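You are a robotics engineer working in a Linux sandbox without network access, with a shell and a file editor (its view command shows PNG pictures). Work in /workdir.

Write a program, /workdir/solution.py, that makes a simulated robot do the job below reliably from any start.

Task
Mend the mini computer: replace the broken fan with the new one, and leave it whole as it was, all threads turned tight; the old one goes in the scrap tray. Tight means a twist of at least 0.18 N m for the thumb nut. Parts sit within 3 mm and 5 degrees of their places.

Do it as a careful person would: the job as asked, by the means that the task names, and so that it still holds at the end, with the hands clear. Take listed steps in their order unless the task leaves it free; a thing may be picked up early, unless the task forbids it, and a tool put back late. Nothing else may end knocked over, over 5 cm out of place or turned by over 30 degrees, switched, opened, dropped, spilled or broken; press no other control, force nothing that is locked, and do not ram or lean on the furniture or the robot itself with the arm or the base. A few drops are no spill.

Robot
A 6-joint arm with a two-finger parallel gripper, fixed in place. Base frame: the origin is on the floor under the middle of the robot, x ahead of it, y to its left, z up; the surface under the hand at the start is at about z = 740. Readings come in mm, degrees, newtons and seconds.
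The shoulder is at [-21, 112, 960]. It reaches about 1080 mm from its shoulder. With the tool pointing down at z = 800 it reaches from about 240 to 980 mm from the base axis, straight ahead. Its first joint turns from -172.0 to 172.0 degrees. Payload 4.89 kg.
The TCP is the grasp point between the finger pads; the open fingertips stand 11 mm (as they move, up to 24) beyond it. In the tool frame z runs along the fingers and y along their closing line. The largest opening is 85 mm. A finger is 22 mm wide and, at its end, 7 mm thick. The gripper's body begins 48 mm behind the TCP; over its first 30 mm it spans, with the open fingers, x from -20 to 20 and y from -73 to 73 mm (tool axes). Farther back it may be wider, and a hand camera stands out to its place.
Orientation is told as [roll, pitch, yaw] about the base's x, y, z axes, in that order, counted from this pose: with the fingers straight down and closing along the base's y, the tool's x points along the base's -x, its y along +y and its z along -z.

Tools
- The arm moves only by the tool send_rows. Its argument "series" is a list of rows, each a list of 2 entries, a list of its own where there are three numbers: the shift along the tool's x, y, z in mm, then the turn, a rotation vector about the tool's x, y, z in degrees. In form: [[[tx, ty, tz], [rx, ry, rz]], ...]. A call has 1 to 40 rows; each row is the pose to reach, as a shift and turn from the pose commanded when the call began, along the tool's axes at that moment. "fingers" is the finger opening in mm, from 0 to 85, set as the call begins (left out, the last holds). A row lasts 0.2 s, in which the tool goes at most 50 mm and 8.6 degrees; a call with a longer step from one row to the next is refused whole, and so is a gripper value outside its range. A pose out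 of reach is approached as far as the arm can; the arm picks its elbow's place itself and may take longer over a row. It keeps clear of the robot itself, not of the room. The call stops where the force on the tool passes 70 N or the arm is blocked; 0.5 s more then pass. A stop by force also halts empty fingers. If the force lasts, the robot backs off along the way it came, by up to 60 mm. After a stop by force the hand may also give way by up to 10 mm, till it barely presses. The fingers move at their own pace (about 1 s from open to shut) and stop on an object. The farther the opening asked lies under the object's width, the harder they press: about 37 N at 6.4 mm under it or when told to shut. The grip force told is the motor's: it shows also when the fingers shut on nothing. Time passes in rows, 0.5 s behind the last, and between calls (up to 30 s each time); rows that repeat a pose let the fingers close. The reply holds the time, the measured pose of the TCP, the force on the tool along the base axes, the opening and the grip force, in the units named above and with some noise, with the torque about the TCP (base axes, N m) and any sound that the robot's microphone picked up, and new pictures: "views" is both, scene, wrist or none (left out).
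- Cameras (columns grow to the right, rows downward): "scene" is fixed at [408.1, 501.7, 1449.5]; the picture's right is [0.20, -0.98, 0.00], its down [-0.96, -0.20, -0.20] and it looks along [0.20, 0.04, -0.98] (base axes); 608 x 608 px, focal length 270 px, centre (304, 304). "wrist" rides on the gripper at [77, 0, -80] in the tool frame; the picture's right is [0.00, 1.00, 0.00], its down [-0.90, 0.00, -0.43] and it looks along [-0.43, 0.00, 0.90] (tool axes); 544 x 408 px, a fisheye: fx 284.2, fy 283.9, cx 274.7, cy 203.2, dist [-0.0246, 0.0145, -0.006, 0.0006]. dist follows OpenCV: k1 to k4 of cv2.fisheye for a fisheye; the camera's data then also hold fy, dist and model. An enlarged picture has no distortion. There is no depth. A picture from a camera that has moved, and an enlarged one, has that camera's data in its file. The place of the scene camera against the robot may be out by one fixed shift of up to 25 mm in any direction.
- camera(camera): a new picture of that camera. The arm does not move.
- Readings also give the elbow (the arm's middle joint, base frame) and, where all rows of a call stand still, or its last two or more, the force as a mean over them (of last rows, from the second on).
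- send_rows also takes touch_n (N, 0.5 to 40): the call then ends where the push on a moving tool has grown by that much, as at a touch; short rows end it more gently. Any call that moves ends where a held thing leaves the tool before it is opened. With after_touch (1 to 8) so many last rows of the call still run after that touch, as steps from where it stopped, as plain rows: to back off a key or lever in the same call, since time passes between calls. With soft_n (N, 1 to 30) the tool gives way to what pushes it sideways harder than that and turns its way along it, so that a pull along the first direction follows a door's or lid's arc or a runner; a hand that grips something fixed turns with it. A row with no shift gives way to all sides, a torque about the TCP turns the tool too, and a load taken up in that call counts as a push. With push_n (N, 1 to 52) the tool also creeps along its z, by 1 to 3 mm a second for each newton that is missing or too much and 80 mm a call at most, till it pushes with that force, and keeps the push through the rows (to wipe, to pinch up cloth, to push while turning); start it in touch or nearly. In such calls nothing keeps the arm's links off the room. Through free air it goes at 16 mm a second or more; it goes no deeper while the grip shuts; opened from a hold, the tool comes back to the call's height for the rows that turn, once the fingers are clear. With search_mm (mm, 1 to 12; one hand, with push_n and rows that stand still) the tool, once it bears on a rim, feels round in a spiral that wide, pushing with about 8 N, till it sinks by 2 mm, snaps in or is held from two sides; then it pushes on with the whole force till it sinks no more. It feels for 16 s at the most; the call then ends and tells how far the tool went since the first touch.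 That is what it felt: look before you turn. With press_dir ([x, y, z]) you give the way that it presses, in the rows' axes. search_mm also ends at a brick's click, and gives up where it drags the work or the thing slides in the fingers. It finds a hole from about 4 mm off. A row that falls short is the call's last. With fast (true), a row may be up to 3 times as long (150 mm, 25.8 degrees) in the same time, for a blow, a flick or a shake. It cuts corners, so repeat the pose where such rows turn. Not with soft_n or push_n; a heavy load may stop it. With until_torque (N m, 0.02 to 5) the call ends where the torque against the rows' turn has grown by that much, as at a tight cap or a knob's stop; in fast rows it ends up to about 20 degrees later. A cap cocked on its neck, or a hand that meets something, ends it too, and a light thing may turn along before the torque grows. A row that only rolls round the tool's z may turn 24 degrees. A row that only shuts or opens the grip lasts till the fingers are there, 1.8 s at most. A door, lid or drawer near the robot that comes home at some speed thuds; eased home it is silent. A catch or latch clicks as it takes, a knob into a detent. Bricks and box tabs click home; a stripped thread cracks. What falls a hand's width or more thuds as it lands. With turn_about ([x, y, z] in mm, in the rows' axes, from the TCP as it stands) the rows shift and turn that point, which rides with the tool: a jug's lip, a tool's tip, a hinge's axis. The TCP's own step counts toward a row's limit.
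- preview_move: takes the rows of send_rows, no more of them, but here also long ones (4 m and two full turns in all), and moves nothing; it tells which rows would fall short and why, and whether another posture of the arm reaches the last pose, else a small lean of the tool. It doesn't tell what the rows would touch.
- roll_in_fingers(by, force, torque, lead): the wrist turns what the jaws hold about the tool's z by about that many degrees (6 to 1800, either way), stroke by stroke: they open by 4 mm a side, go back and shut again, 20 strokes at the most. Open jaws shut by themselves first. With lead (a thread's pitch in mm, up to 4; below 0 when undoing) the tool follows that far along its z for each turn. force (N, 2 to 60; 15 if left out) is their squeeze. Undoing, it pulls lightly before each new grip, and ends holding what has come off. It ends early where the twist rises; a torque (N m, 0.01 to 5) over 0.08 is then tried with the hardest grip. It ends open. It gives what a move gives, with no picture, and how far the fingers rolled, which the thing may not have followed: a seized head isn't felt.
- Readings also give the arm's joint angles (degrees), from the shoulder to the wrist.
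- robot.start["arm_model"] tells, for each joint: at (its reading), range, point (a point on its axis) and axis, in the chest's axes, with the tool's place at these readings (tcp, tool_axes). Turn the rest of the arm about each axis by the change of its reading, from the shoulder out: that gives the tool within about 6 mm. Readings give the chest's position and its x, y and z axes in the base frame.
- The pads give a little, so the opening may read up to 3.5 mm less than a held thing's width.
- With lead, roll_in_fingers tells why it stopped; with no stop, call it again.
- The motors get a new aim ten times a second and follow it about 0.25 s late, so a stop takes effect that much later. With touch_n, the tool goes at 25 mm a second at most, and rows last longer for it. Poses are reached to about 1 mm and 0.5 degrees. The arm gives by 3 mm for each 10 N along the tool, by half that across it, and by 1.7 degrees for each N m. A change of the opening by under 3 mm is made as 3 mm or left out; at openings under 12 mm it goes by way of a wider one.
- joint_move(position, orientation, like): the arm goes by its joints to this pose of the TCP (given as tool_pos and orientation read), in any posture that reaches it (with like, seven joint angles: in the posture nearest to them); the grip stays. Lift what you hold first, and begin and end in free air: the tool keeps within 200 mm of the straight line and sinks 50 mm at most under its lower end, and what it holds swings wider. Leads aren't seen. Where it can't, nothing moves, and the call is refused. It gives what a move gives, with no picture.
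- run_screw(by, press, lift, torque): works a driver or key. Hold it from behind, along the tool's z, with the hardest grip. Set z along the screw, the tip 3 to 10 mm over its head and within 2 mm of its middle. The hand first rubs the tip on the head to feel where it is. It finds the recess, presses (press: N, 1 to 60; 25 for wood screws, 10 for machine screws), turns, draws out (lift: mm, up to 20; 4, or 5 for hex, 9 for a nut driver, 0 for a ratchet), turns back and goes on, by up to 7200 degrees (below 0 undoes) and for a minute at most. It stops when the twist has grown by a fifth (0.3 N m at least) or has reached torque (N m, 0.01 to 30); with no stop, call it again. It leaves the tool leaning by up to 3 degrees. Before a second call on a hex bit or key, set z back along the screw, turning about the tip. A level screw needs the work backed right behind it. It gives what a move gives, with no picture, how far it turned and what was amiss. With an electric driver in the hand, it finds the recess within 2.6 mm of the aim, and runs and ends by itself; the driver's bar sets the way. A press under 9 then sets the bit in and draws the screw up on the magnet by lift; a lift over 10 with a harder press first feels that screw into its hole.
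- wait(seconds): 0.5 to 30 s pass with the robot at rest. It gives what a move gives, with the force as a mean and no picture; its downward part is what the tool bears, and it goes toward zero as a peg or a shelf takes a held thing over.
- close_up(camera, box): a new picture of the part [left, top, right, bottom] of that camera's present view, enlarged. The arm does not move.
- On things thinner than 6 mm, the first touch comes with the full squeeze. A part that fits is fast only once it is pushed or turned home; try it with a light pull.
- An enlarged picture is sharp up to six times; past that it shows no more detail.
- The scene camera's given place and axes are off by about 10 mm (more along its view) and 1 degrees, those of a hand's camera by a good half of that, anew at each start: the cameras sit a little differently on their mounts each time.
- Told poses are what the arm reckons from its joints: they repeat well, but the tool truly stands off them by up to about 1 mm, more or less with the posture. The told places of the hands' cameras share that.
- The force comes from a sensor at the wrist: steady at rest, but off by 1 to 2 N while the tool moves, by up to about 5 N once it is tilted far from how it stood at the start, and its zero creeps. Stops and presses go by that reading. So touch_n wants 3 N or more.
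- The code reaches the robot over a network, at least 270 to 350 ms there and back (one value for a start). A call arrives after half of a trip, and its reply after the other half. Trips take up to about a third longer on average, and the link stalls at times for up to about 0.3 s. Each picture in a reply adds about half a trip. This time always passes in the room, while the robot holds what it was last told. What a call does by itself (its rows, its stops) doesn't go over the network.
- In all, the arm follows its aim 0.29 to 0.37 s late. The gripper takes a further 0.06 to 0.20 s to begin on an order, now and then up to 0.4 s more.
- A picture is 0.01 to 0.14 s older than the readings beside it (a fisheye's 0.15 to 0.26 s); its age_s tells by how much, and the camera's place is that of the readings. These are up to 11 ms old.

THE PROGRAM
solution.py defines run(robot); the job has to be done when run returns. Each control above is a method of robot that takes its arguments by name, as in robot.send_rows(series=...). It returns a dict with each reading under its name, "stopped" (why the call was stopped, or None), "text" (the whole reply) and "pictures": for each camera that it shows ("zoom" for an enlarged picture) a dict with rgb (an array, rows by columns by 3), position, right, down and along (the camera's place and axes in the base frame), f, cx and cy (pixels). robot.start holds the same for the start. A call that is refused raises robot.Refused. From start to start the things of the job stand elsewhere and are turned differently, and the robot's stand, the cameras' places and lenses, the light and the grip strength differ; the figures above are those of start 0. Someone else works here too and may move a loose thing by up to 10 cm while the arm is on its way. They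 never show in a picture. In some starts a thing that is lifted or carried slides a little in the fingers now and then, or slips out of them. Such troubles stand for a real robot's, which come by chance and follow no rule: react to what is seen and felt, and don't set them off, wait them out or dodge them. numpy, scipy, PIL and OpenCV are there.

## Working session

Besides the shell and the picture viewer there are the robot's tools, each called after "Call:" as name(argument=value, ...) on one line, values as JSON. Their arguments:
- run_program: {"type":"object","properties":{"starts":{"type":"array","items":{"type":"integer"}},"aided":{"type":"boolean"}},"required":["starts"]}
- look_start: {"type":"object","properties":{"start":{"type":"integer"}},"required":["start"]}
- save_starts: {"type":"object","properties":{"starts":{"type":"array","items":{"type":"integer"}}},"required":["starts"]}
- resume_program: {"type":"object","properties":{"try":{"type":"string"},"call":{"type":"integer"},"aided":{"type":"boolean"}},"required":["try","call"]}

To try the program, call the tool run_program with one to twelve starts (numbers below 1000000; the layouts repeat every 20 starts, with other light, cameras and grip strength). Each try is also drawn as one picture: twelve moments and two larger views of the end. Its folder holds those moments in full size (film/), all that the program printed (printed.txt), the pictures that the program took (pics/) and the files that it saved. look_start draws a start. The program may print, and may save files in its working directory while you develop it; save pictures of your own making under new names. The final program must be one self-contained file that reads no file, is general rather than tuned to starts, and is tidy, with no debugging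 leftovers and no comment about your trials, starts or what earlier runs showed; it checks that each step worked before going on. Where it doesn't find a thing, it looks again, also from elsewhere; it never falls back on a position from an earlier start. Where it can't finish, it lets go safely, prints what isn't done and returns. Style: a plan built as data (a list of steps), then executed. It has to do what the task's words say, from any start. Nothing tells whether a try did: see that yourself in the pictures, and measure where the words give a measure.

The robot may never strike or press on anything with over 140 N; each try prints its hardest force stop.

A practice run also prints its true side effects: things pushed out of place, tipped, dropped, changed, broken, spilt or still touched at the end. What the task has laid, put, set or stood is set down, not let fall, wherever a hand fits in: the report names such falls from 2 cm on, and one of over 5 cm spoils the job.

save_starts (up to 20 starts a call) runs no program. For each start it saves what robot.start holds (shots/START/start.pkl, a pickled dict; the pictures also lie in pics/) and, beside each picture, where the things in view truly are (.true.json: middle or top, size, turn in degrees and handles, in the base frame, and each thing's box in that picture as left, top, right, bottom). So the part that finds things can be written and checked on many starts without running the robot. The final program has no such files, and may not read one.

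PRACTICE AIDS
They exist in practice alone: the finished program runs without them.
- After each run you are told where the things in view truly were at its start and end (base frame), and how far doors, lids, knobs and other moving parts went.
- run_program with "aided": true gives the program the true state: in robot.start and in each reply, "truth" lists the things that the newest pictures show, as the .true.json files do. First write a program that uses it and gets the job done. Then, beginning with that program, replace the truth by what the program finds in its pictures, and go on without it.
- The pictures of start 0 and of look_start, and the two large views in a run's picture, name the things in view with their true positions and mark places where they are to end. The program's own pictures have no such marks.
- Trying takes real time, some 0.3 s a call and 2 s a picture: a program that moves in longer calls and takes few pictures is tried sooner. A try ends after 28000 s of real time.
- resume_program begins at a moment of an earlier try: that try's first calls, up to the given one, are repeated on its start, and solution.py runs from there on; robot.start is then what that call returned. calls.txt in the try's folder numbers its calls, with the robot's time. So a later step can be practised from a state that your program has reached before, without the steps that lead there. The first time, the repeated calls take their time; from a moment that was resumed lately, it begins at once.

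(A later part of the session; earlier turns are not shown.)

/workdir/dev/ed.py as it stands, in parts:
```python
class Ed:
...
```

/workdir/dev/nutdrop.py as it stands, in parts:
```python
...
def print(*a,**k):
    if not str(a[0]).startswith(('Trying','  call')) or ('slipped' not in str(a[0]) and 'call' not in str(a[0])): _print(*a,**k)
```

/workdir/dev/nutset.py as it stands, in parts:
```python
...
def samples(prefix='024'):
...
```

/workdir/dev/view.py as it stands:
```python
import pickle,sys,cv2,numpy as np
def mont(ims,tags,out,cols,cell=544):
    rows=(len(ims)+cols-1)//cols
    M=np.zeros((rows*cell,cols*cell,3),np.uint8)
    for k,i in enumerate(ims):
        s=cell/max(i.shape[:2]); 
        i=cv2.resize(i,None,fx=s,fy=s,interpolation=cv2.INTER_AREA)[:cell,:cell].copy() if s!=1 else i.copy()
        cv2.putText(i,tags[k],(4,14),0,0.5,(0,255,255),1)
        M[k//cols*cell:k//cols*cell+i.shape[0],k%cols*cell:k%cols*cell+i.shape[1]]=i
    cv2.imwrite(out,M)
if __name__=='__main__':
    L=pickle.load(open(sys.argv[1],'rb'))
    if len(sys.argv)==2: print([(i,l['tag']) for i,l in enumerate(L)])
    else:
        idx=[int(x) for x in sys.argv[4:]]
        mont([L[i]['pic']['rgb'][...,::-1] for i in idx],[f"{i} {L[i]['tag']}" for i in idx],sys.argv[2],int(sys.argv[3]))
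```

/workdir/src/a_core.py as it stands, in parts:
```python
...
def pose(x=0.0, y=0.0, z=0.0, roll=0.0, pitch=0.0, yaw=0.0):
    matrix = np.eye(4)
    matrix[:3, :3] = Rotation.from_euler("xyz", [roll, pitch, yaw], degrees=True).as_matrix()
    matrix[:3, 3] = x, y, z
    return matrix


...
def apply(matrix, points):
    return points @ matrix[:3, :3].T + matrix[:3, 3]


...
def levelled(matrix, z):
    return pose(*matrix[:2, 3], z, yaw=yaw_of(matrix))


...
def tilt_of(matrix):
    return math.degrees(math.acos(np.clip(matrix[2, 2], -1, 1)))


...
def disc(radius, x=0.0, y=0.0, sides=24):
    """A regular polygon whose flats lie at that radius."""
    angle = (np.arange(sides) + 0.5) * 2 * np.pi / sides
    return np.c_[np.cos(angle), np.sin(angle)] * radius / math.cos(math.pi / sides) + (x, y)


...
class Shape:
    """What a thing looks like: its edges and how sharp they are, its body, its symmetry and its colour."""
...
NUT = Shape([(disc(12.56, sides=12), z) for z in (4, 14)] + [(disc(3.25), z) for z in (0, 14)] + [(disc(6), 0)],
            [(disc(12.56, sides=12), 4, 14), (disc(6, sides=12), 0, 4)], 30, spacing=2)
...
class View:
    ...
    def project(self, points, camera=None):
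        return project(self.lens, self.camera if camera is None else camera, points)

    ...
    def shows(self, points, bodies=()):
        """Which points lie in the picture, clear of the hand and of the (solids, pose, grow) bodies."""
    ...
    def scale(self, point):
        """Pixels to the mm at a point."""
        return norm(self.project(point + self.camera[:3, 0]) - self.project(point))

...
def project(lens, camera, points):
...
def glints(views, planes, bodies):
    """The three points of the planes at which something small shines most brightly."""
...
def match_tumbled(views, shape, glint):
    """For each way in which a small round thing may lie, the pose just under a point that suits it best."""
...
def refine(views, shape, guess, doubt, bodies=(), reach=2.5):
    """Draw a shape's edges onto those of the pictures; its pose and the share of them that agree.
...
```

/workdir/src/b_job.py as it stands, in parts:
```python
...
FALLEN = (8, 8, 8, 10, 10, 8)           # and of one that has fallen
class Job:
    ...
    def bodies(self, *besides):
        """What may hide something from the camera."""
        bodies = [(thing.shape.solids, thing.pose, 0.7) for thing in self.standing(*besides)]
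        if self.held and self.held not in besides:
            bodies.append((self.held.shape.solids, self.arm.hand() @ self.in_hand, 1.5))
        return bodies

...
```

```bash
cd /workdir && sed -n 420,720p src/b_job.py; cat src/c_run.py
```

```text
                 place @ inv(self.in_hand)]
        hands = [arm.aim]
        for first, second in zip(stops, stops[1:]):
            change = arm.way(first, second)
            rows = math.ceil(max(norm(change[:2]) / 5, norm(change[3:]) / min(8, 300 / self.held.shape.radius)))
            hands += [pose(*numbers(first) + change * (row + 1) / rows) for row in range(rows)]
        return [hands[0], *map(arm.within_reach, hands[1:])]

    def carry(self, place):
        """Take the held thing to just over a pose, slowly and low, so that it cannot fall far."""
        arm = self.arm
        for gap in (GAP, GAP + 10, GAP + 25):
            path = list(self.hovering(self.route(place), gap))
            self.rise(path[0][2, 3])
            lowest = np.array([arm.aim[2, 3], *(hand[2, 3] for hand in path[1:])])
            near = [norm((hand - path[-1])[:2, 3]) < 50 for hand in path]
            lowest[near] = np.maximum(lowest[near], (place @ inv(self.in_hand))[2, 3] + GAP)
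            apart = np.abs(np.arange(len(path)) - np.arange(len(path))[:, None])
            heights = (lowest - 15 * np.maximum(apart - 1, 0)).max(1)
            path = [raised(hand, height - hand[2, 3]) for hand, height in zip(path, heights)]
            if arm.glide(path[1:] + path[-1:], touch_n=3.5):
                return self.check_grip()
            self.check_hold()
        raise Trouble(f"something is in the way of the {self.held.name}")

    def set_down(self, place):
        """Lower the held thing onto a free level place, and let go when it is borne."""
        arm, thing = self.arm, self.held
        self.carry(place)
        touched = not arm.creep(place[2, 3] - self.underside() - 5, 3, slow=14)
        self.check_grip()
        if self.underside() > place[2, 3] + 5:
            self.check_hold()
        if not touched or self.underside() > place[2, 3] + 7:
            self.ground.bare &= ~self.ground.covered(thing.shape, place, 0)
            raise Trouble(f"the {thing.name} has not come down where it should")
        self.let_go()
        thing.pose = levelled(thing.pose, place[2, 3])
        self.confirm(thing)

    def park(self, thing):
        """Set the held thing down away from the tray, leaving the nearer places to what comes off later."""
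        side = -np.sign((inv(self.case.pose) @ self.tray.pose)[1, 3])
        coming = [part for part in self.covers if part.seated]
        for side, parts in ((side, coming), (side, []), (-side, [])):
            taken = [(other, other.pose) for other in self.standing() if not other.seated]
            for part in (*parts, thing):
                place = self.ground.spot(part, taken, side)
                if place is None:
                    break
                taken.append((part, place))
            else:
                return self.set_down(self.facing(levelled(place, self.bench), 0, min(180, thing.shape.symmetry)))
        raise Stuck(f"there is no room on the bench for the {thing.name}")

    # -- the steps

    def find_computer(self):
        whole = assembled([*self.covers, *self.nuts])
        for x, y in ((650, 250), (650, 0), (600, 480), (650, -250), (450, 250), (450, -150)):
            view, around = self.overlook(x, y, 280)
            for error in (0, 12, -12):
                place = self.spot(view, self.case, whole, raised(around, error), 200, FREE)
                if place is not None:
                    return self.put_case(place)
        raise Trouble("the computer is not to be seen")

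    def fit_mount(self, views, whole, radius, errors):
        """Correct the camera's place on the hand, and that of the case; gives how many views were of use."""
        arm, sightings = self.arm, []
        for view in views:
            view.camera = view.hand @ arm.mount
            _, place = max((match(view, whole, raised(self.case.pose, error), radius, 3, 1 + radius / 30)[0]
                            for error in errors), key=lambda pair: pair[0])
            for reach in (4, 2):
                place, agreement = refine([view], whole, place, FREE, reach=reach)
            if agreement > 0.65:
                points = whole.points[view.shows(apply(place, whole.points), [(whole.solids, place, -0.25)])]
                sightings.append((view, points, view.project(apply(place, points))))

        def residuals(values):
            mount, place = arm.mount @ pose(*values[:6]), self.case.pose @ pose(*values[6:8], yaw=values[8])
            return np.concatenate([(view.project(apply(place, points), view.hand @ mount) - pixels).ravel()
                                   for view, points, pixels in sightings])

        if len(sightings) < 2:
            return 0
        values = solve(residuals, np.zeros(9), np.array([8, 8, 8, 2, 2, 2, 20, 20, 5.0]), 3.0)
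        if np.median(np.abs(residuals(values))) > 2:
            return 0
        arm.mount = arm.mount @ pose(*values[:6])
        self.put_case(self.case.pose @ pose(*values[6:8], yaw=values[8]))
        return len(sightings)

    def calibrate(self):
        """Find how the camera really sits on the hand, from views of the computer from all sides."""
        arm, whole = self.arm, assembled([*self.covers, *self.nuts])
        views = []
        for x, y, z, yaw in ((-30, 0, 200, 0), (30, 40, 130, -90), (-10, -50, 130, -10),
                             (30, -30, 130, 80), (0, 30, 150, 165)):
            arm.go(pose(x, y, z) @ pose(*self.case.pose[:3, 3], yaw=yaw), fingers=85)
            views.append(arm.look(apply(self.case.pose, whole.corners), 14))
        self.fit_mount(views, whole, 36, range(-24, 25, 4))
        if self.fit_mount(views, whole, 4, [0]) < 4:
            self.find_computer()
            raise Trouble("the views of the computer do not agree")

    def feel_height(self):
        """Touch the brace with shut fingers: the pictures cannot tell the camera's height on the hand."""
        arm, top = self.arm, self.brace.pose @ pose(z=BRACE.height)
        touch = pose(*top[:2, 3], top[2, 3] + finger_reach(4), yaw=yaw_of(self.case.pose))
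        self.travel(touch, fingers=4)
        arm.go(raised(touch, 7))
        if arm.creep(-14, 3, slow=14):
            raise Trouble("the brace was not felt")
        arm.follow([raised(arm.aim, -1.2)] * 2)
        error = arm.hand()[2, 3] - finger_reach(arm.opening()) - top[2, 3]
        self.bench += error
        arm.mount = raised(arm.mount, error)
        self.put_case(self.case.pose)

    def survey(self):
        """See where the bench is bare, and find the tray and the new fan."""
        self.ground = Ground(self.case.pose)
        x, y = self.case.pose[:2, 3]
        for ahead, side in ((-170, -150), (-10, 170)):
            view, around = self.overlook(x + ahead, y + side, 220)
            for thing in (self.tray, self.new_fan):
                if thing.pose is None:
                    thing.pose = self.spot(view, thing, thing.shape, around, 200)
        for thing in (self.tray, self.new_fan):
            if thing.pose is None:
                self.search(thing)

    def is_fast(self, idle):
        """Whether the held part stands a light pull; if it does not, the hand stays a little higher."""
        arm, start = self.arm, self.arm.aim
        for height in np.arange(1, 5) * 0.95:
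            arm.follow([raised(start, height)] * 2)
            if arm.force() < idle - 1.6:
                arm.follow([start])
                return True
        return False

    def undo(self, nut):
        """Turn a nut until it comes off its stud."""
        arm = self.arm
        if self.held is not nut:
            self.take(nut, 157)
        for _ in range(14):
            idle, stroke = arm.force(), arm.stroke(1)
            if stroke:
                arm.must(arm.spin(stroke, PITCH * stroke / 360, fingers=nut.width - 10))
                nut.turns += stroke / 360
                if nut.turns > 4.5 and not self.is_fast(idle):
                    return
            arm.must(arm.spin(arm.stroke(-1), fingers=nut.opening))
        raise Stuck(f"the {nut.name} does not come off")

    def lay_aside(self, thing):
        if thing.shape is NUT and thing.seated:
            self.undo(thing)
            thing.seated = False
        self.pick_up(thing)
        self.park(thing)

    def scrap(self, fan):
        if fan.astray:
            self.find_astray(fan)
        if self.held or not self.in_tray(fan):
            self.pick_up(fan)
            inside = inv(self.tray.pose) @ self.facing(self.tray.pose @ pose(z=4), 0)
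            self.carry(raised(self.tray.pose @ inside, TRAY.height - 4))
            if not self.locate(self.tray):
                self.search(self.tray)
                raise Trouble("the tray was not where it had been")
            self.set_down(self.tray.pose @ inside)
        if not self.in_tray(fan):
            raise Trouble("the broken fan is not in the tray")

    def bring_over_seat(self, thing, wrist=None):
        """Fetch a part, and hold it just over what will guide it into its seat."""
        self.pick_up(thing)
        if self.held_askew():
            self.park(thing)
            self.pick_up(thing)
        period = 360 if thing in self.covers else None
        seat = inv(self.case.pose) @ self.facing(self.case.pose @ thing.seat, wrist, period)
        self.carry(self.case.pose @ seat)
        self.locate_case()
        self.check_hold()
        if self.held_askew():
            raise Trouble(f"the {thing.name} has slid in the fingers")
        self.arm.settle(raised(self.case.pose @ seat @ inv(self.in_hand), thing.lead_in + 2))

    def over_seat(self):
        """How high the held part is over its seat."""
        return (self.arm.hand() @ self.in_hand - self.case.pose @ self.held.seat)[2, 3]

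    def snap_in(self, thing):
        """Push a part home into its clips."""
        arm, idle = self.arm, self.arm.force()
        arm.creep(-15, 28, slow=15)
        snapped = arm.heard("snap")
        arm.follow([raised(arm.aim, arm.hand()[2, 3] - arm.aim[2, 3])] * 2)
        if not (snapped or self.is_fast(min(idle, arm.force()))):
            raise Trouble(f"the {thing.name} has not snapped in")

    def install(self, thing):
        """Lower a part into its seat; a light push helps it along its guides."""
        self.bring_over_seat(thing)
        near = 3 if thing is self.duct else 1
        for force in (3, 5, 7):
            self.arm.creep(-self.over_seat() - 3, force, slow=40)
            self.check_grip()
            if self.over_seat() > near:
                self.check_hold()
            if not near < self.over_seat() < thing.lead_in - 2:
                break
        if self.over_seat() > near:
            raise Trouble(f"the {thing.name} stopped {self.over_seat():.1f} mm over its seat")
        if thing is self.duct:
            self.snap_in(thing)
        self.let_go()
        thing.seated = True
        self.put_case(self.case.pose)
        self.confirm(thing)

    def start_thread(self, nut):
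        """Set a nut on its stud, and turn it under a light push until it hangs there."""
        arm = self.arm
        self.bring_over_seat(nut, -157)
        idle = arm.force()
        met = not arm.creep(-7, 3)
        self.check_grip()
        if not met:
            raise Trouble(f"the {nut.name} has not met its stud")
        stroke = arm.stroke(-1)
        arm.follow([raised(arm.aim, -1.5)])
        free = arm.spin(stroke, PITCH * stroke / 360, until_torque=2 * SNUG)
        arm.follow([raised(arm.aim, 1.5)])
        if not self.is_fast(idle):
            raise Trouble(f"the {nut.name} has not caught its thread")
        nut.seated, nut.turns = True, nut.lead_in / PITCH - 2
        if not free:
            self.undo(nut)
            nut.seated = False
            raise Trouble(f"the {nut.name} was cocked on its thread")

    def screw_on(self, nut):
        """Run a nut down its stud until it is snug."""
        arm = self.arm
        if not nut.seated:
            self.start_thread(nut)
        elif self.held is not nut:
            self.take(nut, -157)
        arm.grip(nut.opening)
        arm.go(pose(*(self.case.pose @ nut.seat)[:2, 3], arm.aim[2, 3], yaw=yaw_of(arm.aim)))
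        for _ in range(12):
            if arm.stroke(1):
                arm.must(arm.spin(arm.stroke(1), fingers=nut.opening))
            before, stroke = arm.reading["joint angles"][-1], arm.stroke(-1)
            free = arm.spin(stroke, PITCH * max(stroke / 360, -nut.turns), 24 if nut.turns > 1.2 else 12,
                            fingers=nut.width - 10, until_torque=SNUG)
            nut.turns = max(0, nut.turns - (arm.reading["joint angles"][-1] - before) / 360)
            if not free and nut.turns < 1:
                nut.turns = 0
                self.let_go()
                return self.put_case(self.case.pose)
        raise Stuck(f"the {nut.name} does not run down its thread")

    def tighten(self, nut):
        """Turn a snug nut on in small steps; the pads may slide round it until they lie on its flats."""
        arm = self.arm
        self.rise()
        idle, twists, most = arm.twist(), [0, 0], 0
        self.take(nut, -60)
        arm.grip(0)
        while most < TIGHT and len(twists) < 50:
            arm.must(arm.follow([arm.aim @ pose(yaw=-2.5)] * 2))
            twists.append(arm.twist() - idle)
            most = max(most, np.mean(twists[-3:]))
        self.let_go()
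        self.put_case(self.case.pose)
        if most < 0.8 * TIGHT:
            raise Trouble(f"the {nut.name} has taken only {most:.2f} N m")
        print(f"The {nut.name} is tightened to {most:.2f} N m.")

    def withdraw(self):
        self.rise()
        self.arm.go(pose(*self.case.pose[:2, 3] - (200, 0), self.bench + 250), fingers=85)

    def give_up(self):
        """Put down what is held, and take the hand away."""
        if self.held:
            self.abandon()
        self.rise()


# ----------------------------------------------------------------------------------------- plan

def plan_for(job):
    """The steps in their order: what each is called, what does it, and to what."""
    return [
        ("find the computer", job.find_computer),
        ("calibrate the camera", job.calibrate),
        ("feel the height of the computer", job.feel_height),
        ("find the scrap tray and the new fan", job.survey),
        *[(f"take off the {part.name}", job.lay_aside, part) for part in (*job.nuts, *job.covers[::-1])],
        ("put the broken fan in the scrap tray", job.scrap, job.old_fan),
        *[(f"fit the {part.name}", job.install, part) for part in (job.new_fan, *job.covers)],
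        *[(f"screw on the {nut.name}", job.screw_on, nut) for nut in job.nuts],
        *[(f"tighten the {nut.name}", job.tighten, nut) for nut in job.nuts],
        ("take the hand away", job.withdraw),
    ]


def attempt(robot, name, step, *things):
    """Do a step, trying again after trouble; tells whether it is done."""
    for _ in range(ATTEMPTS):
        try:
            step(*things)
            return True
        except (Trouble, robot.Refused) as trouble:
            print(f"Trying to {name}: {trouble}.")
        except Stuck as trouble:
            print(f"Cannot {name}: {trouble}.")
            break
    return False


def run(robot):
    job = Job(robot)
    plan = plan_for(job)
    for number, step in enumerate(plan):
        if not attempt(robot, *step):
            attempt(robot, "let go", job.give_up)
            print("Not done:", "; ".join(name for name, *_ in plan[number:]) + ".")
            return
    print("The computer is mended.")
```

```bash
cd /workdir && cat dev/build.py dev/log.py dev/r5.py dev/nutdrop.py dev/drop.py dev/ed.py dev/lg2.sh; cat /tmp/t9.py; cat dev/nutset.py
```

```text
"""build.py [dev footer] : concatenates the sources into solution.py"""
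import sys,glob,os
os.chdir('/workdir')
s=''.join(open(f).read() for f in sorted(glob.glob('src/[a-z]_*.py')))
for f in sys.argv[1:]:
    if f.endswith('.pkl'):
        import base64; s+='\nSTATE=%r\n'%base64.b64encode(open(f,'rb').read())
    else: s+='\n\n'+open(f).read()
open('solution.py','w').write(s); compile(s,'solution.py','exec'); print(len(s.splitlines()),'lines')
# ---- development logging
import pickle as _pk, base64 as _b64, zlib as _z, traceback as _tb
_LOG=open('log.txt','w'); _SEEN=set(); _N=[0]; _TRUTH=[None]; _STEP=[0]
def note(*a): print(*a,file=_LOG,flush=True)
def fmt(p): return None if p is None else np.round(numbers(p),2).tolist()
class Spy:
    def __init__(s,r): s.r=r; s.start=r.start; s.Refused=r.Refused
    def __getattr__(s,name):
        def call(**k):
            rep=getattr(s.r,name)(**k); _N[0]+=1
            if rep.get('truth'): _TRUTH[0]=rep['truth']
            kk={a:(len(b) if a=='series' else b) for a,b in k.items()}
            if 'series' in k: kk['end']=np.round(np.ravel(k['series'][-1]),1).tolist()
            heard=[l for l in rep['text'].split('\n') if l.startswith('heard')]
            note(f"{_N[0]:4d} t{rep.get('clock')} {name} {kk} -> p{rep.get('tool_pos')} o{rep.get('orientation')} F{rep.get('mean force',rep.get('contact_force'))} T{rep.get('torque')} w{rep.get('grip_width')} g{rep.get('gripper_force')} j{rep.get('joint angles',[0])[-1]}",*heard,(rep['stopped'] or '')[:70])
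            return rep
        return call
_look=Arm.look
def look(self,*a,**k):
    v=_look(self,*a,**k); lens={a:b for a,b in v.lens.items() if a!='rgb'}
    with open('views.pkl','ab') as f: _pk.dump(dict(n=_N[0],lens=lens,jpg=cv2.imencode('.jpg',v.lens['rgb'],[1,95])[1],camera=v.camera,hand=v.hand,opening=v.opening,truth=_TRUTH[0]),f)
    for t in _TRUTH[0] or []:
        if 'centre' in t:
            k=(t['name'],tuple(t['centre']),t['yaw'],t['tilt'])
            if k not in _SEEN: _SEEN.add(k); note('        true',*k)
    _TRUTH[0]=None
    return v
Arm.look=look
_refine=refine
def refine(views,shape,guess,*a,**k):
    p,ag=_refine(views,shape,guess,*a,**k); view=views[0]
    if len(views)>1 and ag<0.5: return p,ag
    name=next((n for n,v in globals().items() if v is shape),'whole')
    note('      refine',name,fmt(p),round(ag,2),'hand:',fmt(inv(view.hand)@p) if view.hand is not None else '')
    return p,ag
def save_state(job,tag):
    d=dict(bench=job.bench,mount=job.arm.mount,aim=job.arm.aim,lens={**job.arm.lens,'rgb':np.zeros((408,544,1),np.uint8)},model=job.arm.robot.start['arm_model'],
           things=[(t.pose,t.seated,t.turns,t.astray) for t in job.things],held=job.things.index(job.held) if job.held else None,in_hand=job.in_hand,
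           mat=job.ground and (job.ground.centre,job.ground.bare,job.ground.hues),n=_N[0],step=_STEP[0])
    open(f'state_{_N[0]}.pkl','wb').write(_z.compress(_pk.dumps(d)))
    note('=====',tag,'state',_N[0],'mount',fmt(job.arm.mount),'bench',round(job.bench,2),'case',fmt(job.case.pose))
def load_state(robot):
    d=_pk.loads(_z.decompress(_b64.b64decode(STATE))); _N[0]=d['n']; _STEP[0]=d.get('step',0)
    robot.start={**robot.start,'arm_model':d['model'],'pictures':{'wrist':d['lens']}}
    job=Job(robot); job.bench=d['bench']; job.arm.mount=d['mount']; job.arm.aim=d['aim']
    for t,(t.pose,t.seated,t.turns,t.astray) in zip(job.things,d['things']): pass
    job.held=None if d['held'] is None else job.things[d['held']]; job.in_hand=d['in_hand']
    if d['mat']: job.ground=Ground(d['mat'][0]); job.ground.bare,job.ground.hues=d['mat'][1:]
    return job
def do(job,steps):
    for f,*a in steps:
        for k in range(3):
            try: f(*a); break
            except Trouble as e:
                print('trouble',f.__name__,[x.name for x in a],e); note('TROUBLE',e)
        else: return False
        save_state(job,f.__name__+' '+' '.join(x.name for x in a)); print(f.__name__,[x.name for x in a],_N[0],job.arm.reading['clock'])
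    return True
_follow=Arm.follow
def follow(self,path,**k):
    ok=_follow(self,path,**k)
    if ok: note('          err',np.round(numbers(self.hand())[:3]-self.aim[:3,3],2).tolist(),np.round(numbers(inv(self.aim)@self.hand())[3:],2).tolist())
    return ok
Arm.follow=follow

_fa=Job.find_astray
def find_astray(self,thing):
    import time
    save_state(self,'astray '+thing.name); t=time.process_time()
    try: _fa(self,thing)
    finally: note('ASTRAY',thing.name,fmt(thing.pose),'tilt',round(tilt_of(thing.pose),1),'centre',np.round(apply(thing.pose,np.array([0,0,thing.shape.height/2])),1),'cpu',round(time.process_time()-t,1))
Job.find_astray=find_astray
_attempt=attempt
def attempt(robot,name,step,*things):
    note('#####',name)
    def logged(*a):
        try: step(*a)
        except Exception as e:
            note('TROUBLE',repr(e)); print('  call',_N[0],end=' ')
            if not isinstance(e,(Trouble,Stuck,robot.Refused)): note(_tb.format_exc())
            raise
    ok=_attempt(robot,name,logged,*things)
    if ok:
        _STEP[0]+=1; save_state(step.__self__,name)
    return ok
_run=run
def run(robot):
    if 'STATE' not in globals(): return _run(Spy(robot))
    robot=Spy(robot); job=load_state(robot)
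    for step in plan_for(job)[_STEP[0]:globals().get('UNTIL')]:
        if not attempt(robot,*step): print('FAILED'); return
    print('done')

# ---- development: drop the nuts again and again, and keep pictures of how they lie
import random as _rnd
class Lost(Exception): pass
_carry=Job.carry; _glide=Arm.glide; _JOB=[None]; _DROP=[False]
def carry(self,place):
    _JOB[0]=self; return _carry(self,place)
Job.carry=carry
def glide(self,path,**k):
    job=_JOB[0]
    if k.get('touch_n')==3.5 and _DROP[0] and len(path)>15:
        _DROP[0]=False
        over=[i for i,p in enumerate(path) if np.abs((inv(job.case.pose)@p)[:2,3]).max()<115]
        n=_rnd.choice(over) if over and _rnd.random()<0.85 else _rnd.randrange(len(path))
        if not _glide(self,path[:n+1],**k): return False
        note('DROP',job.held.name,'row',n,'of',len(path),fmt(inv(job.case.pose)@self.hand()@job.in_hand))
        self.follow([self.aim],fingers=job.held.width+6); self.follow([self.aim],fingers=job.held.width-10)
        return False
    return _glide(self,path,**k)
Arm.glide=glide
def find_astray(self,thing):
    save_state(self,'astray '+thing.name); last=thing.pose; seen=[]
    for yaw in (0,70,-70,130):
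        self.overlook(*last[:2,3],130,yaw)
        seen+=[t for t in _LAST[0] if t['name']=='thumb nut' and 'centre' in t]
        self.arm.look(np.array([[*last[:2,3],self.bench+15]]),60)
    other=next(n for n in self.nuts if n is not thing)
    seen=[t for t in seen if norm(np.array(t['centre'])-apply(other.pose,np.array([0,0,7])))>8]
    if not seen: note('NUT unseen'); print('unseen'); raise Lost
    t=seen[0]; local=np.round(apply(inv(self.case.pose),np.array(t['centre'],float)))
    note('NUT',t); print('from',np.round((inv(self.case.pose)@last)[:3,3]),'to',local,'tilt',t['tilt'])
    thing.pose=pose(*np.array(t['centre'])-(0,0,7),yaw=t['yaw']); thing.astray=False
    if t['tilt']>12: raise Lost
    if t['tilt']>1 or local[2]>9: thing.pose=thing.pose@pose(roll=0.2)
Job.find_astray=find_astray
_LAST=[[]]; _look2=Arm.look
def look(self,*a,**k):
    v=_look2(self,*a,**k); return v
_note=note
def note(*a):
    if _TRUTH[0]: _LAST[0]=_TRUTH[0]
    _note(*a)
def run(robot):
    robot=Spy(robot); job=Job(robot)
    for step in plan_for(job)[:4]: attempt(robot,*step)
    def shuttle(nut):
        job.bring_over_seat(nut,-157); job.park(nut)
    for nut in job.nuts:
        try:
            _DROP[0]=True; attempt(robot,'off',job.lay_aside,nut)
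            for k in range(3):
                _DROP[0]=True
                if not attempt(robot,'shuttle',shuttle.__get__(job).__self__.shuttle,nut): break
        except Lost: pass
def _shuttle(self,nut):
    self.pick_up(nut); self.carry(self.facing(self.case.pose@nut.seat,0)); self.park(nut)
Job.shuttle=_shuttle
def run(robot):
    robot=Spy(robot); job=Job(robot)
    for step in plan_for(job)[:4]: attempt(robot,*step)
    for nut in job.nuts:
        try:
            for k in range(4):
                _DROP[0]=True
                if not attempt(robot,'move',job.shuttle if k else job.lay_aside,nut): break
        except Lost: pass
_print=print
def print(*a,**k):
    if not str(a[0]).startswith(('Trying','  call')) or ('slipped' not in str(a[0]) and 'call' not in str(a[0])): _print(*a,**k)

# ---- development: let go on purpose, to exercise the recovery
import random as _rnd
_DROPPED=set(); _carry=Job.carry; _glide=Arm.glide; _JOB=[None]
def carry(self,place):
    _JOB[0]=self; return _carry(self,place)
Job.carry=carry
def glide(self,path,**k):
    job=_JOB[0]
    if k.get('touch_n')==3.5 and _STEP[0] not in _DROPPED and len(path)>15:
        _DROPPED.add(_STEP[0])
        if _rnd.random()<(P_NUT if job.held.shape is NUT else P_DROP):
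            n=_rnd.randrange(min(len(path),45)) if _rnd.random()<0.6 else _rnd.randrange(len(path))
            if not _glide(self,path[:n+1],**k): return False
            note('DROP',job.held.name,'row',n,'of',len(path),fmt(inv(job.case.pose)@self.hand()@job.in_hand)); print('drop',job.held.name,n,len(path),'call',_N[0])
            self.follow([self.aim],fingers=job.held.width+6); self.follow([self.aim],fingers=job.held.width-10)
            return False
    return _glide(self,path,**k)
Arm.glide=glide
P_DROP,P_NUT=0.6,0.0
class Ed:
    def __init__(s,f): s.f='/workdir/src/'+f; s.s=open(s.f).read()
    def __call__(s,a,b):
        assert s.s.count(a)==1,(s.s.count(a),a)
        s.s=s.s.replace(a,b); open(s.f,'w').write(s.s)
    def between(s,a,b,new):
        i=s.s.index(a); j=s.s.index(b,i) if b else len(s.s); s.s=s.s[:i]+new+s.s[j:]; open(s.f,'w').write(s.s)
#!/bin/bash
/workdir/dev/lg.sh $1 $2 $3 400 | sed "s/ T\[[^]]*\]//; s/stopped in row \([0-9]*\): the force.*/STOP\1/; s/stopped in row \([0-9]*\): the held.*/LEFT\1/; s/, 'end': \[[^]]*\]//; s/tNone //; s/'touch_n'/touch/; s/{'box.*//" | awk '/refine/{match($0,/\] [0-9.]+ hand/); if (substr($0,RSTART+2,RLENGTH-7)+0<MIN) next} {print}' MIN=${4:-0.5} | cut -c1-175
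import sys; sys.path.insert(0,'/workdir/dev')
from nutset import *
from multiprocessing import Pool
cv2.setNumThreads(1)
S=list(samples()); IV=eval(sys.argv[1])
def one(i):
    run,n,j,th,q,t=S[i]; last=th.pose; bodies=j.bodies(th); c=np.array(t['centre'])
    t0=time.process_time(); vs=[q[k] for k in IV]; R=[]
    for k,g in enumerate(glints(vs,[levelled(last,z) for z in np.arange(j.bench+12,last[2,3]+12,4)],bodies)):
        for p in match_tumbled(vs,NUT,g):
            for r in (4,2): p,ag=refine(vs,NUT,p,FALLEN,bodies,r)
            R.append((round(ag,2),k,round(math.dist(apply(p,np.array([0,0,7])),c),1),round(tilt_of(p))))
        if max(R)[0]>0.72: break
    good=[r for r in R if r[2]<3 and abs(r[3]-t['tilt'])<10 and r[0]>.45]; bad=[r for r in R if r not in good]
    return f"{run[9:]} {n} tilt {t['tilt']} z{c[2]-740:.0f} good {max(good,default=None)} n{len(good)} bad {max(bad,default=None)} cpu {time.process_time()-t0:.0f}".replace('np.float64','')
idx=[i for i,s in enumerate(S) if s[5]['tilt']>12 or i%4==0]
for o in Pool(2).imap(one,idx): print(o,flush=True)
import sys,re; sys.path.insert(0,'/workdir/dev')
from off import *
def samples(prefix='024'):
    for run in sorted(glob.glob(f'/workdir/runs/{prefix}_start*')):
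        run=run.split('/')[-1]; V=None; dropped=False
        for l in open(f'/workdir/runs/{run}/log.txt'):
            if l.startswith('DROP'): dropped=True
            m=re.match(r'===== astray (.*) state (\d+)',l)
            if m: name,n=m[1],int(m[2])
            if l.startswith('NUT {') and dropped:
                dropped=False; V=V or views(run); t=eval(l[4:]); d=state(run,n); j=job(); j.bench=d['bench']
                for x,(x.pose,x.seated,x.turns,x.astray) in zip(j.things,d['things']): pass
                th=next(x for x in j.things if x.name==name); q=[V[k] for k in sorted(V) if k>n][:8]
                yield run,n,j,th,q,t
if __name__=='__main__':
    ims=[]
    for run,n,j,th,q,t in samples():
        if t['tilt']>12:
            for v in (q[1],q[3],q[5]):
                u=v.project(np.array(t['centre'])); im=draw(v); s=int(v.scale(np.array(t['centre']))*30)
                im=cv2.getRectSubPix(im,(2*s,2*s),tuple(map(float,u))); im=cv2.resize(im,(170,170)); cv2.putText(im,f"{run[9:]} {t['tilt']}",(2,12),0,.45,(0,255,255)); ims.append(im)
    print(len(ims),q[1].image.shape,q[1].scale(np.array(t['centre'])))
    while len(ims)%9: ims.append(ims[0]*0)
    cv2.imwrite('/tmp/m.png',np.vstack([np.hstack(ims[i:i+9]) for i in range(0,len(ims),9)]))
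```

```bash
cd /workdir && ls runs | tail -30; ls runs/023_start36 | head -20; cat runs/023_start36/printed.txt | head -30; grep -h "^from\|^unseen" runs/024_start*/printed.txt | head -70
```

```text
022_start25
022_start26
022_start27
022_start28
022_start29
022_start30
023_start31
023_start32
023_start33
023_start34
023_start35
023_start36
023_start37
023_start38
023_start39
023_start40
023_start41
023_start46
024_start0
024_start1
024_start10
024_start11
024_start2
024_start3
024_start4
024_start5
024_start6
024_start7
024_start8
024_start9
calls.txt
film
film.png
log.txt
pics
printed.txt
solution.py
state_106.pkl
state_126.pkl
state_145.pkl
state_16.pkl
state_165.pkl
state_186.pkl
state_2.pkl
state_21.pkl
state_210.pkl
state_234.pkl
state_256.pkl
state_27.pkl
state_288.pkl
  call 275 Trying to fit the brace: the brace stopped 14.3 mm over its seat.
  call 301 Trying to screw on the right thumb nut: the right thumb nut has slipped out of the fingers.
  call 323 Trying to screw on the right thumb nut: the right thumb nut was not where it had been.
  call 331 Trying to screw on the right thumb nut: the right thumb nut was not where it had been.
  call 339 Trying to screw on the right thumb nut: the right thumb nut was not where it had been.
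  call 347 Trying to screw on the right thumb nut: the right thumb nut was not where it had been.
  call 355 Trying to screw on the right thumb nut: the right thumb nut was not where it had been.
  call 359 Trying to screw on the right thumb nut: the right thumb nut was not where it had been.
  call 367 Trying to screw on the right thumb nut: the right thumb nut was not where it had been.
Not done: screw on the right thumb nut; screw on the left thumb nut; tighten the right thumb nut; tighten the left thumb nut; take the hand away.
from [-100.  -69.   34.] to [-103.  -84.   12.] tilt 90
from [-0. 68. 74.] to [ 0. 68. 69.] tilt 0
from [-16.  68.  83.] to [-74.  72.  17.] tilt 0
from [-64.  97.  12.] to [-70.  70.  17.] tilt 0
from [-60.  95.  11.] to [-67.  71.  17.] tilt 0
from [-92.  81.  11.] to [-72.  71.  17.] tilt 0
from [-83.  96.  12.] to [-73.  73.  17.] tilt 0
from [-62.  47.  11.] to [-63.  54.  17.] tilt 0
from [-14.  69.  72.] to [-73.  58.  17.] tilt 0
from [-63.  82.  12.] to [-72.  61.  17.] tilt 0
from [ 1. 68. 73.] to [49. 45. 18.] tilt 90
from [  0. -68.  73.] to [  0. -67.  69.] tilt 0
from [-48. -68.  64.] to [-19. -71.  19.] tilt 146
from [-58.  67.  49.] to [-58.  69.  17.] tilt 0
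from [-48.  93.  11.] to [-57.  72.  17.] tilt 0
from [-82.  60.  11.] to [-63.  69.  17.] tilt 0
from [-53.  93.  11.] to [-58.  75.  17.] tilt 0
from [-84.  63.  11.] to [-72.  72.  17.] tilt 0
from [-83.  96.  11.] to [-72.  74.  17.] tilt 0
from [-83.  98.  11.] to [-71.  74.  17.] tilt 0
from [-57. -68.  31.] to [-57. -67.  17.] tilt 0
from [-82. -58.  12.] to [-68. -61.  17.] tilt 0
from [-29. -68.  65.] to [-53. -67.  17.] tilt 180
from [-48.  69.  44.] to [-45.  69.  15.] tilt 34
from [-37. -68.  47.] to [-38. -68.  18.] tilt 90
from [-114.  -45.   10.] to [-113.  -46.    7.] tilt 0
from [-114.  -85.   11.] to [-115.  -87.    7.] tilt 0
from [-115.   43.   10.] to [-114.   43.    7.] tilt 0
from [-115.  -77.   10.] to [-115.  -78.    7.] tilt 0
from [  1. -68.  73.] to [  0. -69.  69.] tilt 0
from [ -5. -69.  72.] to [-47. -73.  17.] tilt 43
from [-116.   58.   10.] to [-116.   60.    7.] tilt 0
from [-115.    8.   10.] to [-115.    8.    7.] tilt 0
from [-20.  67.  73.] to [-21.  67.  50.] tilt 41
from [-115.  -69.   15.] to [-115.  -70.    7.] tilt 0
from [-114.  -91.   11.] to [-115.  -94.    7.] tilt 0
from [-110.  -68.   30.] to [-108.  -71.    7.] tilt 0
from [ -0. -68.  73.] to [  0. -69.  69.] tilt 0
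from [-100.   68.   34.] to [-102.   63.   12.] tilt 90
from [  0. -68.  73.] to [  0. -68.  69.] tilt 0
from [ -0. -69.  73.] to [  0. -68.  69.] tilt 0
from [-39. -68.  65.] to [-51. -51.  17.] tilt 180
from [-115.   28.   10.] to [-114.   30.    7.] tilt 0
from [-0. 68. 74.] to [ 1. 68. 69.] tilt 0
from [-57.  68.  52.] to [-55.  30.  17.] tilt 180
from [ -0. -68.  73.] to [  0. -68.  69.] tilt 0
from [  1. -68.  73.] to [  0. -68.  69.] tilt 0
from [  1. -68.  74.] to [  0. -68.  69.] tilt 0
from [ -0. -68.  73.] to [  0. -68.  69.] tilt 0
from [-76. -68.  33.] to [-77. -67.  21.] tilt 43
from [ 0. 67. 73.] to [ 0. 68. 69.] tilt 0
from [-115.   48.   10.] to [-116.   48.    7.] tilt 0
from [-116. -119.   11.] to [-115. -119.    7.] tilt 0
from [-58.  68.  49.] to [-58.  68.  17.] tilt 0
from [-83.  78.  12.] to [-71.  71.  17.] tilt 0
from [-61.  95.  11.] to [-69.  73.  17.] tilt 0
from [-59.  48.  11.] to [-69.  74.  17.] tilt 0
from [-94.  64.  11.] to [-77.  70.  17.] tilt 0
from [-67.  95.  12.] to [-75.  72.  17.] tilt 0
from [-50.  82.  12.] to [-71.  71.  17.] tilt 0
from [-100.  -68.   34.] to [-102.  -68.   12.] tilt 90
from [-115.  -40.   24.] to [-115.  -40.    7.] tilt 0
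from [-115.  -26.   23.] to [-115.  -26.    7.] tilt 0
from [-115.  -85.   27.] to [-119.  -82.   11.] tilt 51
from [  0. -69.  73.] to [  0. -68.  69.] tilt 0
from [-25. -69.  69.] to [-24. -69.  47.] tilt 0
from [-102.  -69.   34.] to [-126.  -68.    7.] tilt 180
from [-117.  -55.   22.] to [-114.  -51.   11.] tilt 50
```

```bash
cd /workdir && cat dev/off.py; cat > /tmp/t10.py <<'EOF'
import sys; sys.path.insert(0,'/workdir/dev')
from nutset import *
cv2.setNumThreads(1)
ims=[]
for run,n,j,th,q,t in samples():
    if t['tilt']<170: continue
    c=np.array(t['centre']); vs=[q[k] for k in (1,5,7)]; bodies=j.bodies(th)
    best=(0,None)
    for yaw in (0,8,15,23):
        p=pose(*c,pitch=180,yaw=yaw)@pose(z=-7)
        for r in (4,2): p,ag=refine(vs,NUT,p,FALLEN,bodies,r)
        if ag>best[0]: best=ag,p
    ag,p=best; print(run,n,ag,[round(refine([v],NUT,p,(.1,)*6,bodies,1)[1],2) for v in vs])
    for v in vs:
        u=v.project(c); s=int(v.scale(c)*22)
        im=cv2.getRectSubPix(v.lens['rgb'][...,::-1].copy(),(2*s,2*s),tuple(map(float,u))); im=cv2.resize(im,(260,260),interpolation=cv2.INTER_CUBIC)
        im2=im.copy(); pts=apply(p,NUT.points); seen=v.shows(pts,[*bodies,(NUT.solids,p,-.25)])
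        for w in (v.project(pts[seen])-u)*130/s+130: cv2.circle(im2,tuple(map(int,w)),1,(0,0,255),-1)
        ims+= [im,im2]
cv2.imwrite('/tmp/m.png',np.vstack([np.hstack(ims[i:i+6]) for i in range(0,len(ims),6)]))
EOF
python3 /tmp/t10.py
```

```text
import sys,time,pickle,json,glob,os,zlib
src=''.join(open(f).read() for f in sorted(glob.glob('/workdir/src/[a-z]_*.py')))
exec(compile(src,'sol','exec'))
from view import mont
def fmt(p): return None if p is None else np.round(numbers(p),2).tolist()
def views(run):
    out={}
    with open(f'/workdir/runs/{run}/views.pkl','rb') as f:
        while True:
            try: d=pickle.load(f)
            except EOFError: return out
            v=View({**d['lens'],'rgb':cv2.imdecode(d['jpg'],1)},d['camera'],d['hand'],d['opening']); v.truth=d['truth']; out[d['n']]=v
def state(run,n): return pickle.loads(zlib.decompress(open(f'/workdir/runs/{run}/state_{n}.pkl','rb').read()))
def draw(v,shape=None,place=None,bodies=(),im=None,col=(0,255,255)):
    if im is None: im=v.lens['rgb'][...,::-1].copy(); im=(255*(im/255.)**0.7).astype(np.uint8)
    if shape is None: return im
    P=apply(place,shape.points); s=v.shows(P,[*bodies,(shape.solids,place,-0.25)])
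    for u,k in zip(v.project(P),s):
        if k: cv2.circle(im,(int(round(u[0])),int(round(u[1]))),1,col,-1)
    return im
class R: Refused=Exception
def job(s=0):
    r=R(); r.start=pickle.load(open(f'/workdir/shots/{s}/start.pkl','rb')); return Job(r)
024_start10 137 0.5132450331125827 [np.float64(0.67), np.float64(0.54), np.float64(0.61)]
024_start5 139 0.6040268456375839 [np.float64(0.69), np.float64(0.73), np.float64(0.61)]
024_start5 288 0.6568627450980392 [np.float64(0.69), np.float64(0.72), np.float64(0.74)]
024_start9 165 0.7540983606557377 [np.float64(0.75), np.float64(0.75), np.float64(0.75)]
```

View /tmp/m.png

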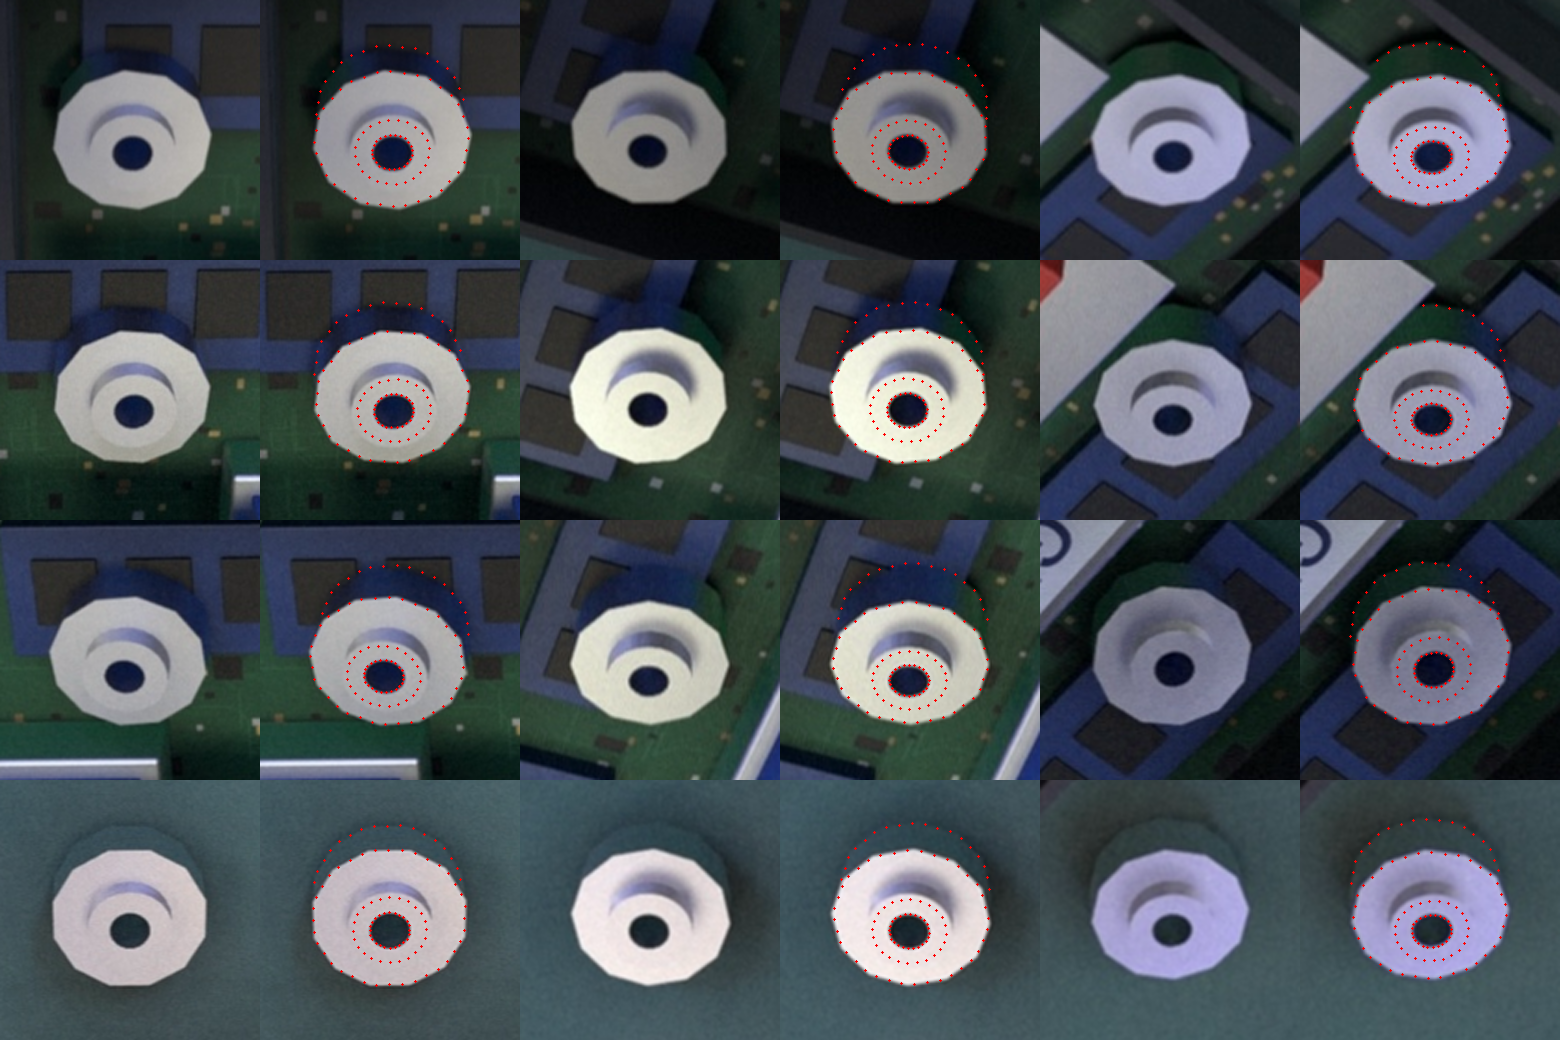

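```bash
cd /workdir && cat > /tmp/t11.py <<'EOF'
import sys; sys.path.insert(0,'/workdir/dev')
from nutset import *
cv2.setNumThreads(1)
S=[s for s in samples() if s[5]['tilt']>170]
for R,H,extra in ((6,4,0),(6.5,4,0),(6.8,4,0),(7,4,0),(7.2,4,0),(7,4,1)):
    N=Shape([(disc(12.56, sides=12), z) for z in (H, 14)] + [(disc(3.25), z) for z in (0, 14)] + [(disc(R), 0)]+[(disc(R),H)]*extra,
            [(disc(12.56, sides=12), H, 14), (disc(R), 0, H)], 30, spacing=2)
    out=[]
    for run,n,j,th,q,t in S:
        c=np.array(t['centre']); vs=[q[k] for k in (1,5,7)]; bodies=j.bodies(th); best=0
        for yaw in (0,8,15,23):
            p=pose(*c,pitch=180,yaw=yaw)@pose(z=-7)
            for r in (4,2): p,ag=refine(vs,N,p,FALLEN,bodies,r)
            best=max(best,ag)
        out.append(round(float(best),2))
    print(R,H,extra,out)
EOF
python3 /tmp/t11.py
```

```text
6 4 0 [0.51, 0.6, 0.66, 0.75]
6.5 4 0 [0.53, 0.64, 0.66, 0.77]
6.8 4 0 [0.58, 0.72, 0.73, 0.87]
7 4 0 [0.63, 0.74, 0.79, 0.89]
7.2 4 0 [0.59, 0.72, 0.77, 0.87]
7 4 1 [0.63, 0.72, 0.8, 0.86]
```

```bash
cd /workdir && python3 - <<'EOF'
import sys; sys.path.insert(0,'dev')
from ed import Ed
e=Ed('a_core.py')
e("+ [(disc(6), 0)],","+ [(disc(7), 0)],")
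e("(disc(6, sides=12), 0, 4)], 30","(disc(7), 0, 4)], 30")
EOF
cat > /tmp/t12.py <<'EOF'
import sys; sys.path.insert(0,'/workdir/dev')
from nutset import *
from multiprocessing import Pool
cv2.setNumThreads(1)
S=list(samples()); IV=(1,5,7)
def one(i):
    run,n,j,th,q,t=S[i]; last=th.pose; bodies=j.bodies(th); c=np.array(t['centre'])
    t0=time.process_time(); vs=[q[k] for k in IV]; R=[]
    for k,g in enumerate(glints(vs,[levelled(last,z) for z in np.arange(j.bench+12,last[2,3]+12,4)],bodies)):
        for p in match_tumbled(vs,NUT,g):
            for r in (4.3,2): p,ag=refine(vs,NUT,p,FALLEN,bodies,r)
            R.append((round(ag,2),k,round(math.dist(apply(p,np.array([0,0,7])),c),1),round(tilt_of(p))))
    good=[r for r in R if r[2]<3 and abs(r[3]-t['tilt'])<10 and r[0]>.45]; bad=[r for r in R if r not in good and r[2]<20]; far=[r for r in R if r[2]>=20]
    return f"{run[9:]} {n} tilt {t['tilt']} z{c[2]-740:.0f} good {max(good,default=None)} n{len(good)} bad {max(bad,default=None)} far {max(far,default=None)} cpu {time.process_time()-t0:.0f}".replace('np.float64','')
idx=[i for i,s in enumerate(S) if s[5]['tilt']>12 or i%4==0]
for o in Pool(2).imap(one,idx): print(o,flush=True)
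EOF
nproc; OMP_NUM_THREADS=1 OPENBLAS_NUM_THREADS=1 timeout 560 python3 /tmp/t12.py
```

```text
2
0 68 tilt 90 z12 good ((0.87), 0, 0.8, 90) n4 bad ((0.53), 0, 3.4, 90) far ((0.38), 1, 85.3, 115) cpu 21
0 411 tilt 90 z18 good ((0.79), 0, 0.5, 90) n2 bad ((0.36), 0, 6.7, 62) far ((0.46), 1, 77.1, 144) cpu 22
1 110 tilt 146 z19 good None n0 bad ((0.52), 0, 6.1, 29) far ((0.46), 1, 58.6, 95) cpu 16
10 67 tilt 0 z17 good ((0.94), 2, 0.9, 0) n14 bad ((0.5), 0, 4.7, 180) far ((0.35), 1, 20.0, 109) cpu 25
10 137 tilt 180 z17 good ((0.63), 0, 0.5, 179) n12 bad ((0.48), 0, 3.7, 1) far ((0.46), 1, 75.2, 59) cpu 20
10 188 tilt 34 z15 good ((0.86), 2, 1.0, 34) n9 bad ((0.49), 2, 4.8, 146) far ((0.46), 0, 67.2, 111) cpu 19
11 66 tilt 90 z18 good ((0.8), 0, 1.2, 89) n3 bad ((0.51), 0, 5.1, 91) far ((0.51), 1, 63.0, 35) cpu 19
11 123 tilt 0 z7 good ((0.95), 0, 1.1, 0) n12 bad ((0.51), 0, 4.1, 180) far ((0.38), 2, 85.8, 123) cpu 19
2 138 tilt 0 z69 good ((1.0), 1, 0.9, 0) n14 bad ((0.57), 1, 4.7, 180) far ((0.36), 0, 32.1, 103) cpu 22
2 187 tilt 43 z17 good ((0.81), 0, 1.0, 43) n6 bad ((0.5), 0, 4.7, 137) far ((0.45), 1, 65.5, 94) cpu 18
2 334 tilt 41 z50 good ((0.9), 1, 1.0, 41) n8 bad ((0.33), 1, 10.8, 70) far ((0.49), 2, 56.4, 138) cpu 19
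3 204 tilt 0 z69 good ((0.88), 2, 0.6, 0) n11 bad ((0.52), 2, 4.5, 179) far ((0.38), 1, 36.5, 86) cpu 21
3 275 tilt 90 z12 good ((0.89), 0, 0.5, 90) n3 bad ((0.52), 0, 4.3, 89) far ((0.37), 1, 71.7, 98) cpu 15
5 139 tilt 180 z17 good ((0.75), 0, 0.4, 179) n13 bad ((0.54), 0, 3.8, 1) far ((0.5), 1, 59.1, 66) cpu 20
5 288 tilt 180 z17 good ((0.8), 0, 0.4, 180) n13 bad ((0.57), 0, 3.7, 1) far ((0.55), 1, 51.4, 71) cpu 20
6 64 tilt 0 z69 good ((0.8), 2, 0.6, 1) n13 bad ((0.49), 2, 4.7, 179) far ((0.35), 1, 32.3, 115) cpu 22
7 209 tilt 43 z21 good ((0.88), 0, 0.3, 42) n4 bad ((0.38), 0, 7.0, 60) far ((0.37), 1, 59.5, 51) cpu 16
7 406 tilt 0 z17 good ((0.82), 0, 0.6, 1) n13 bad ((0.41), 0, 4.5, 179) far ((0.43), 1, 66.4, 67) cpu 19
8 63 tilt 90 z12 good ((0.86), 0, 0.3, 90) n3 bad ((0.48), 0, 3.9, 90) far ((0.42), 2, 70.3, 83) cpu 15
8 213 tilt 51 z11 good ((0.91), 2, 0.7, 50) n16 bad ((0.46), 2, 4.6, 130) far ((0.79), 0, 23.3, 91) cpu 25
9 165 tilt 180 z7 good ((0.89), 0, 0.7, 180) n14 bad ((0.66), 0, 4.5, 1) far ((0.32), 1, 96.1, 128) cpu 21
9 217 tilt 50 z11 good ((0.86), 2, 0.5, 50) n5 bad ((0.47), 2, 3.6, 130) far ((0.36), 0, 22.0, 70) cpu 23
```

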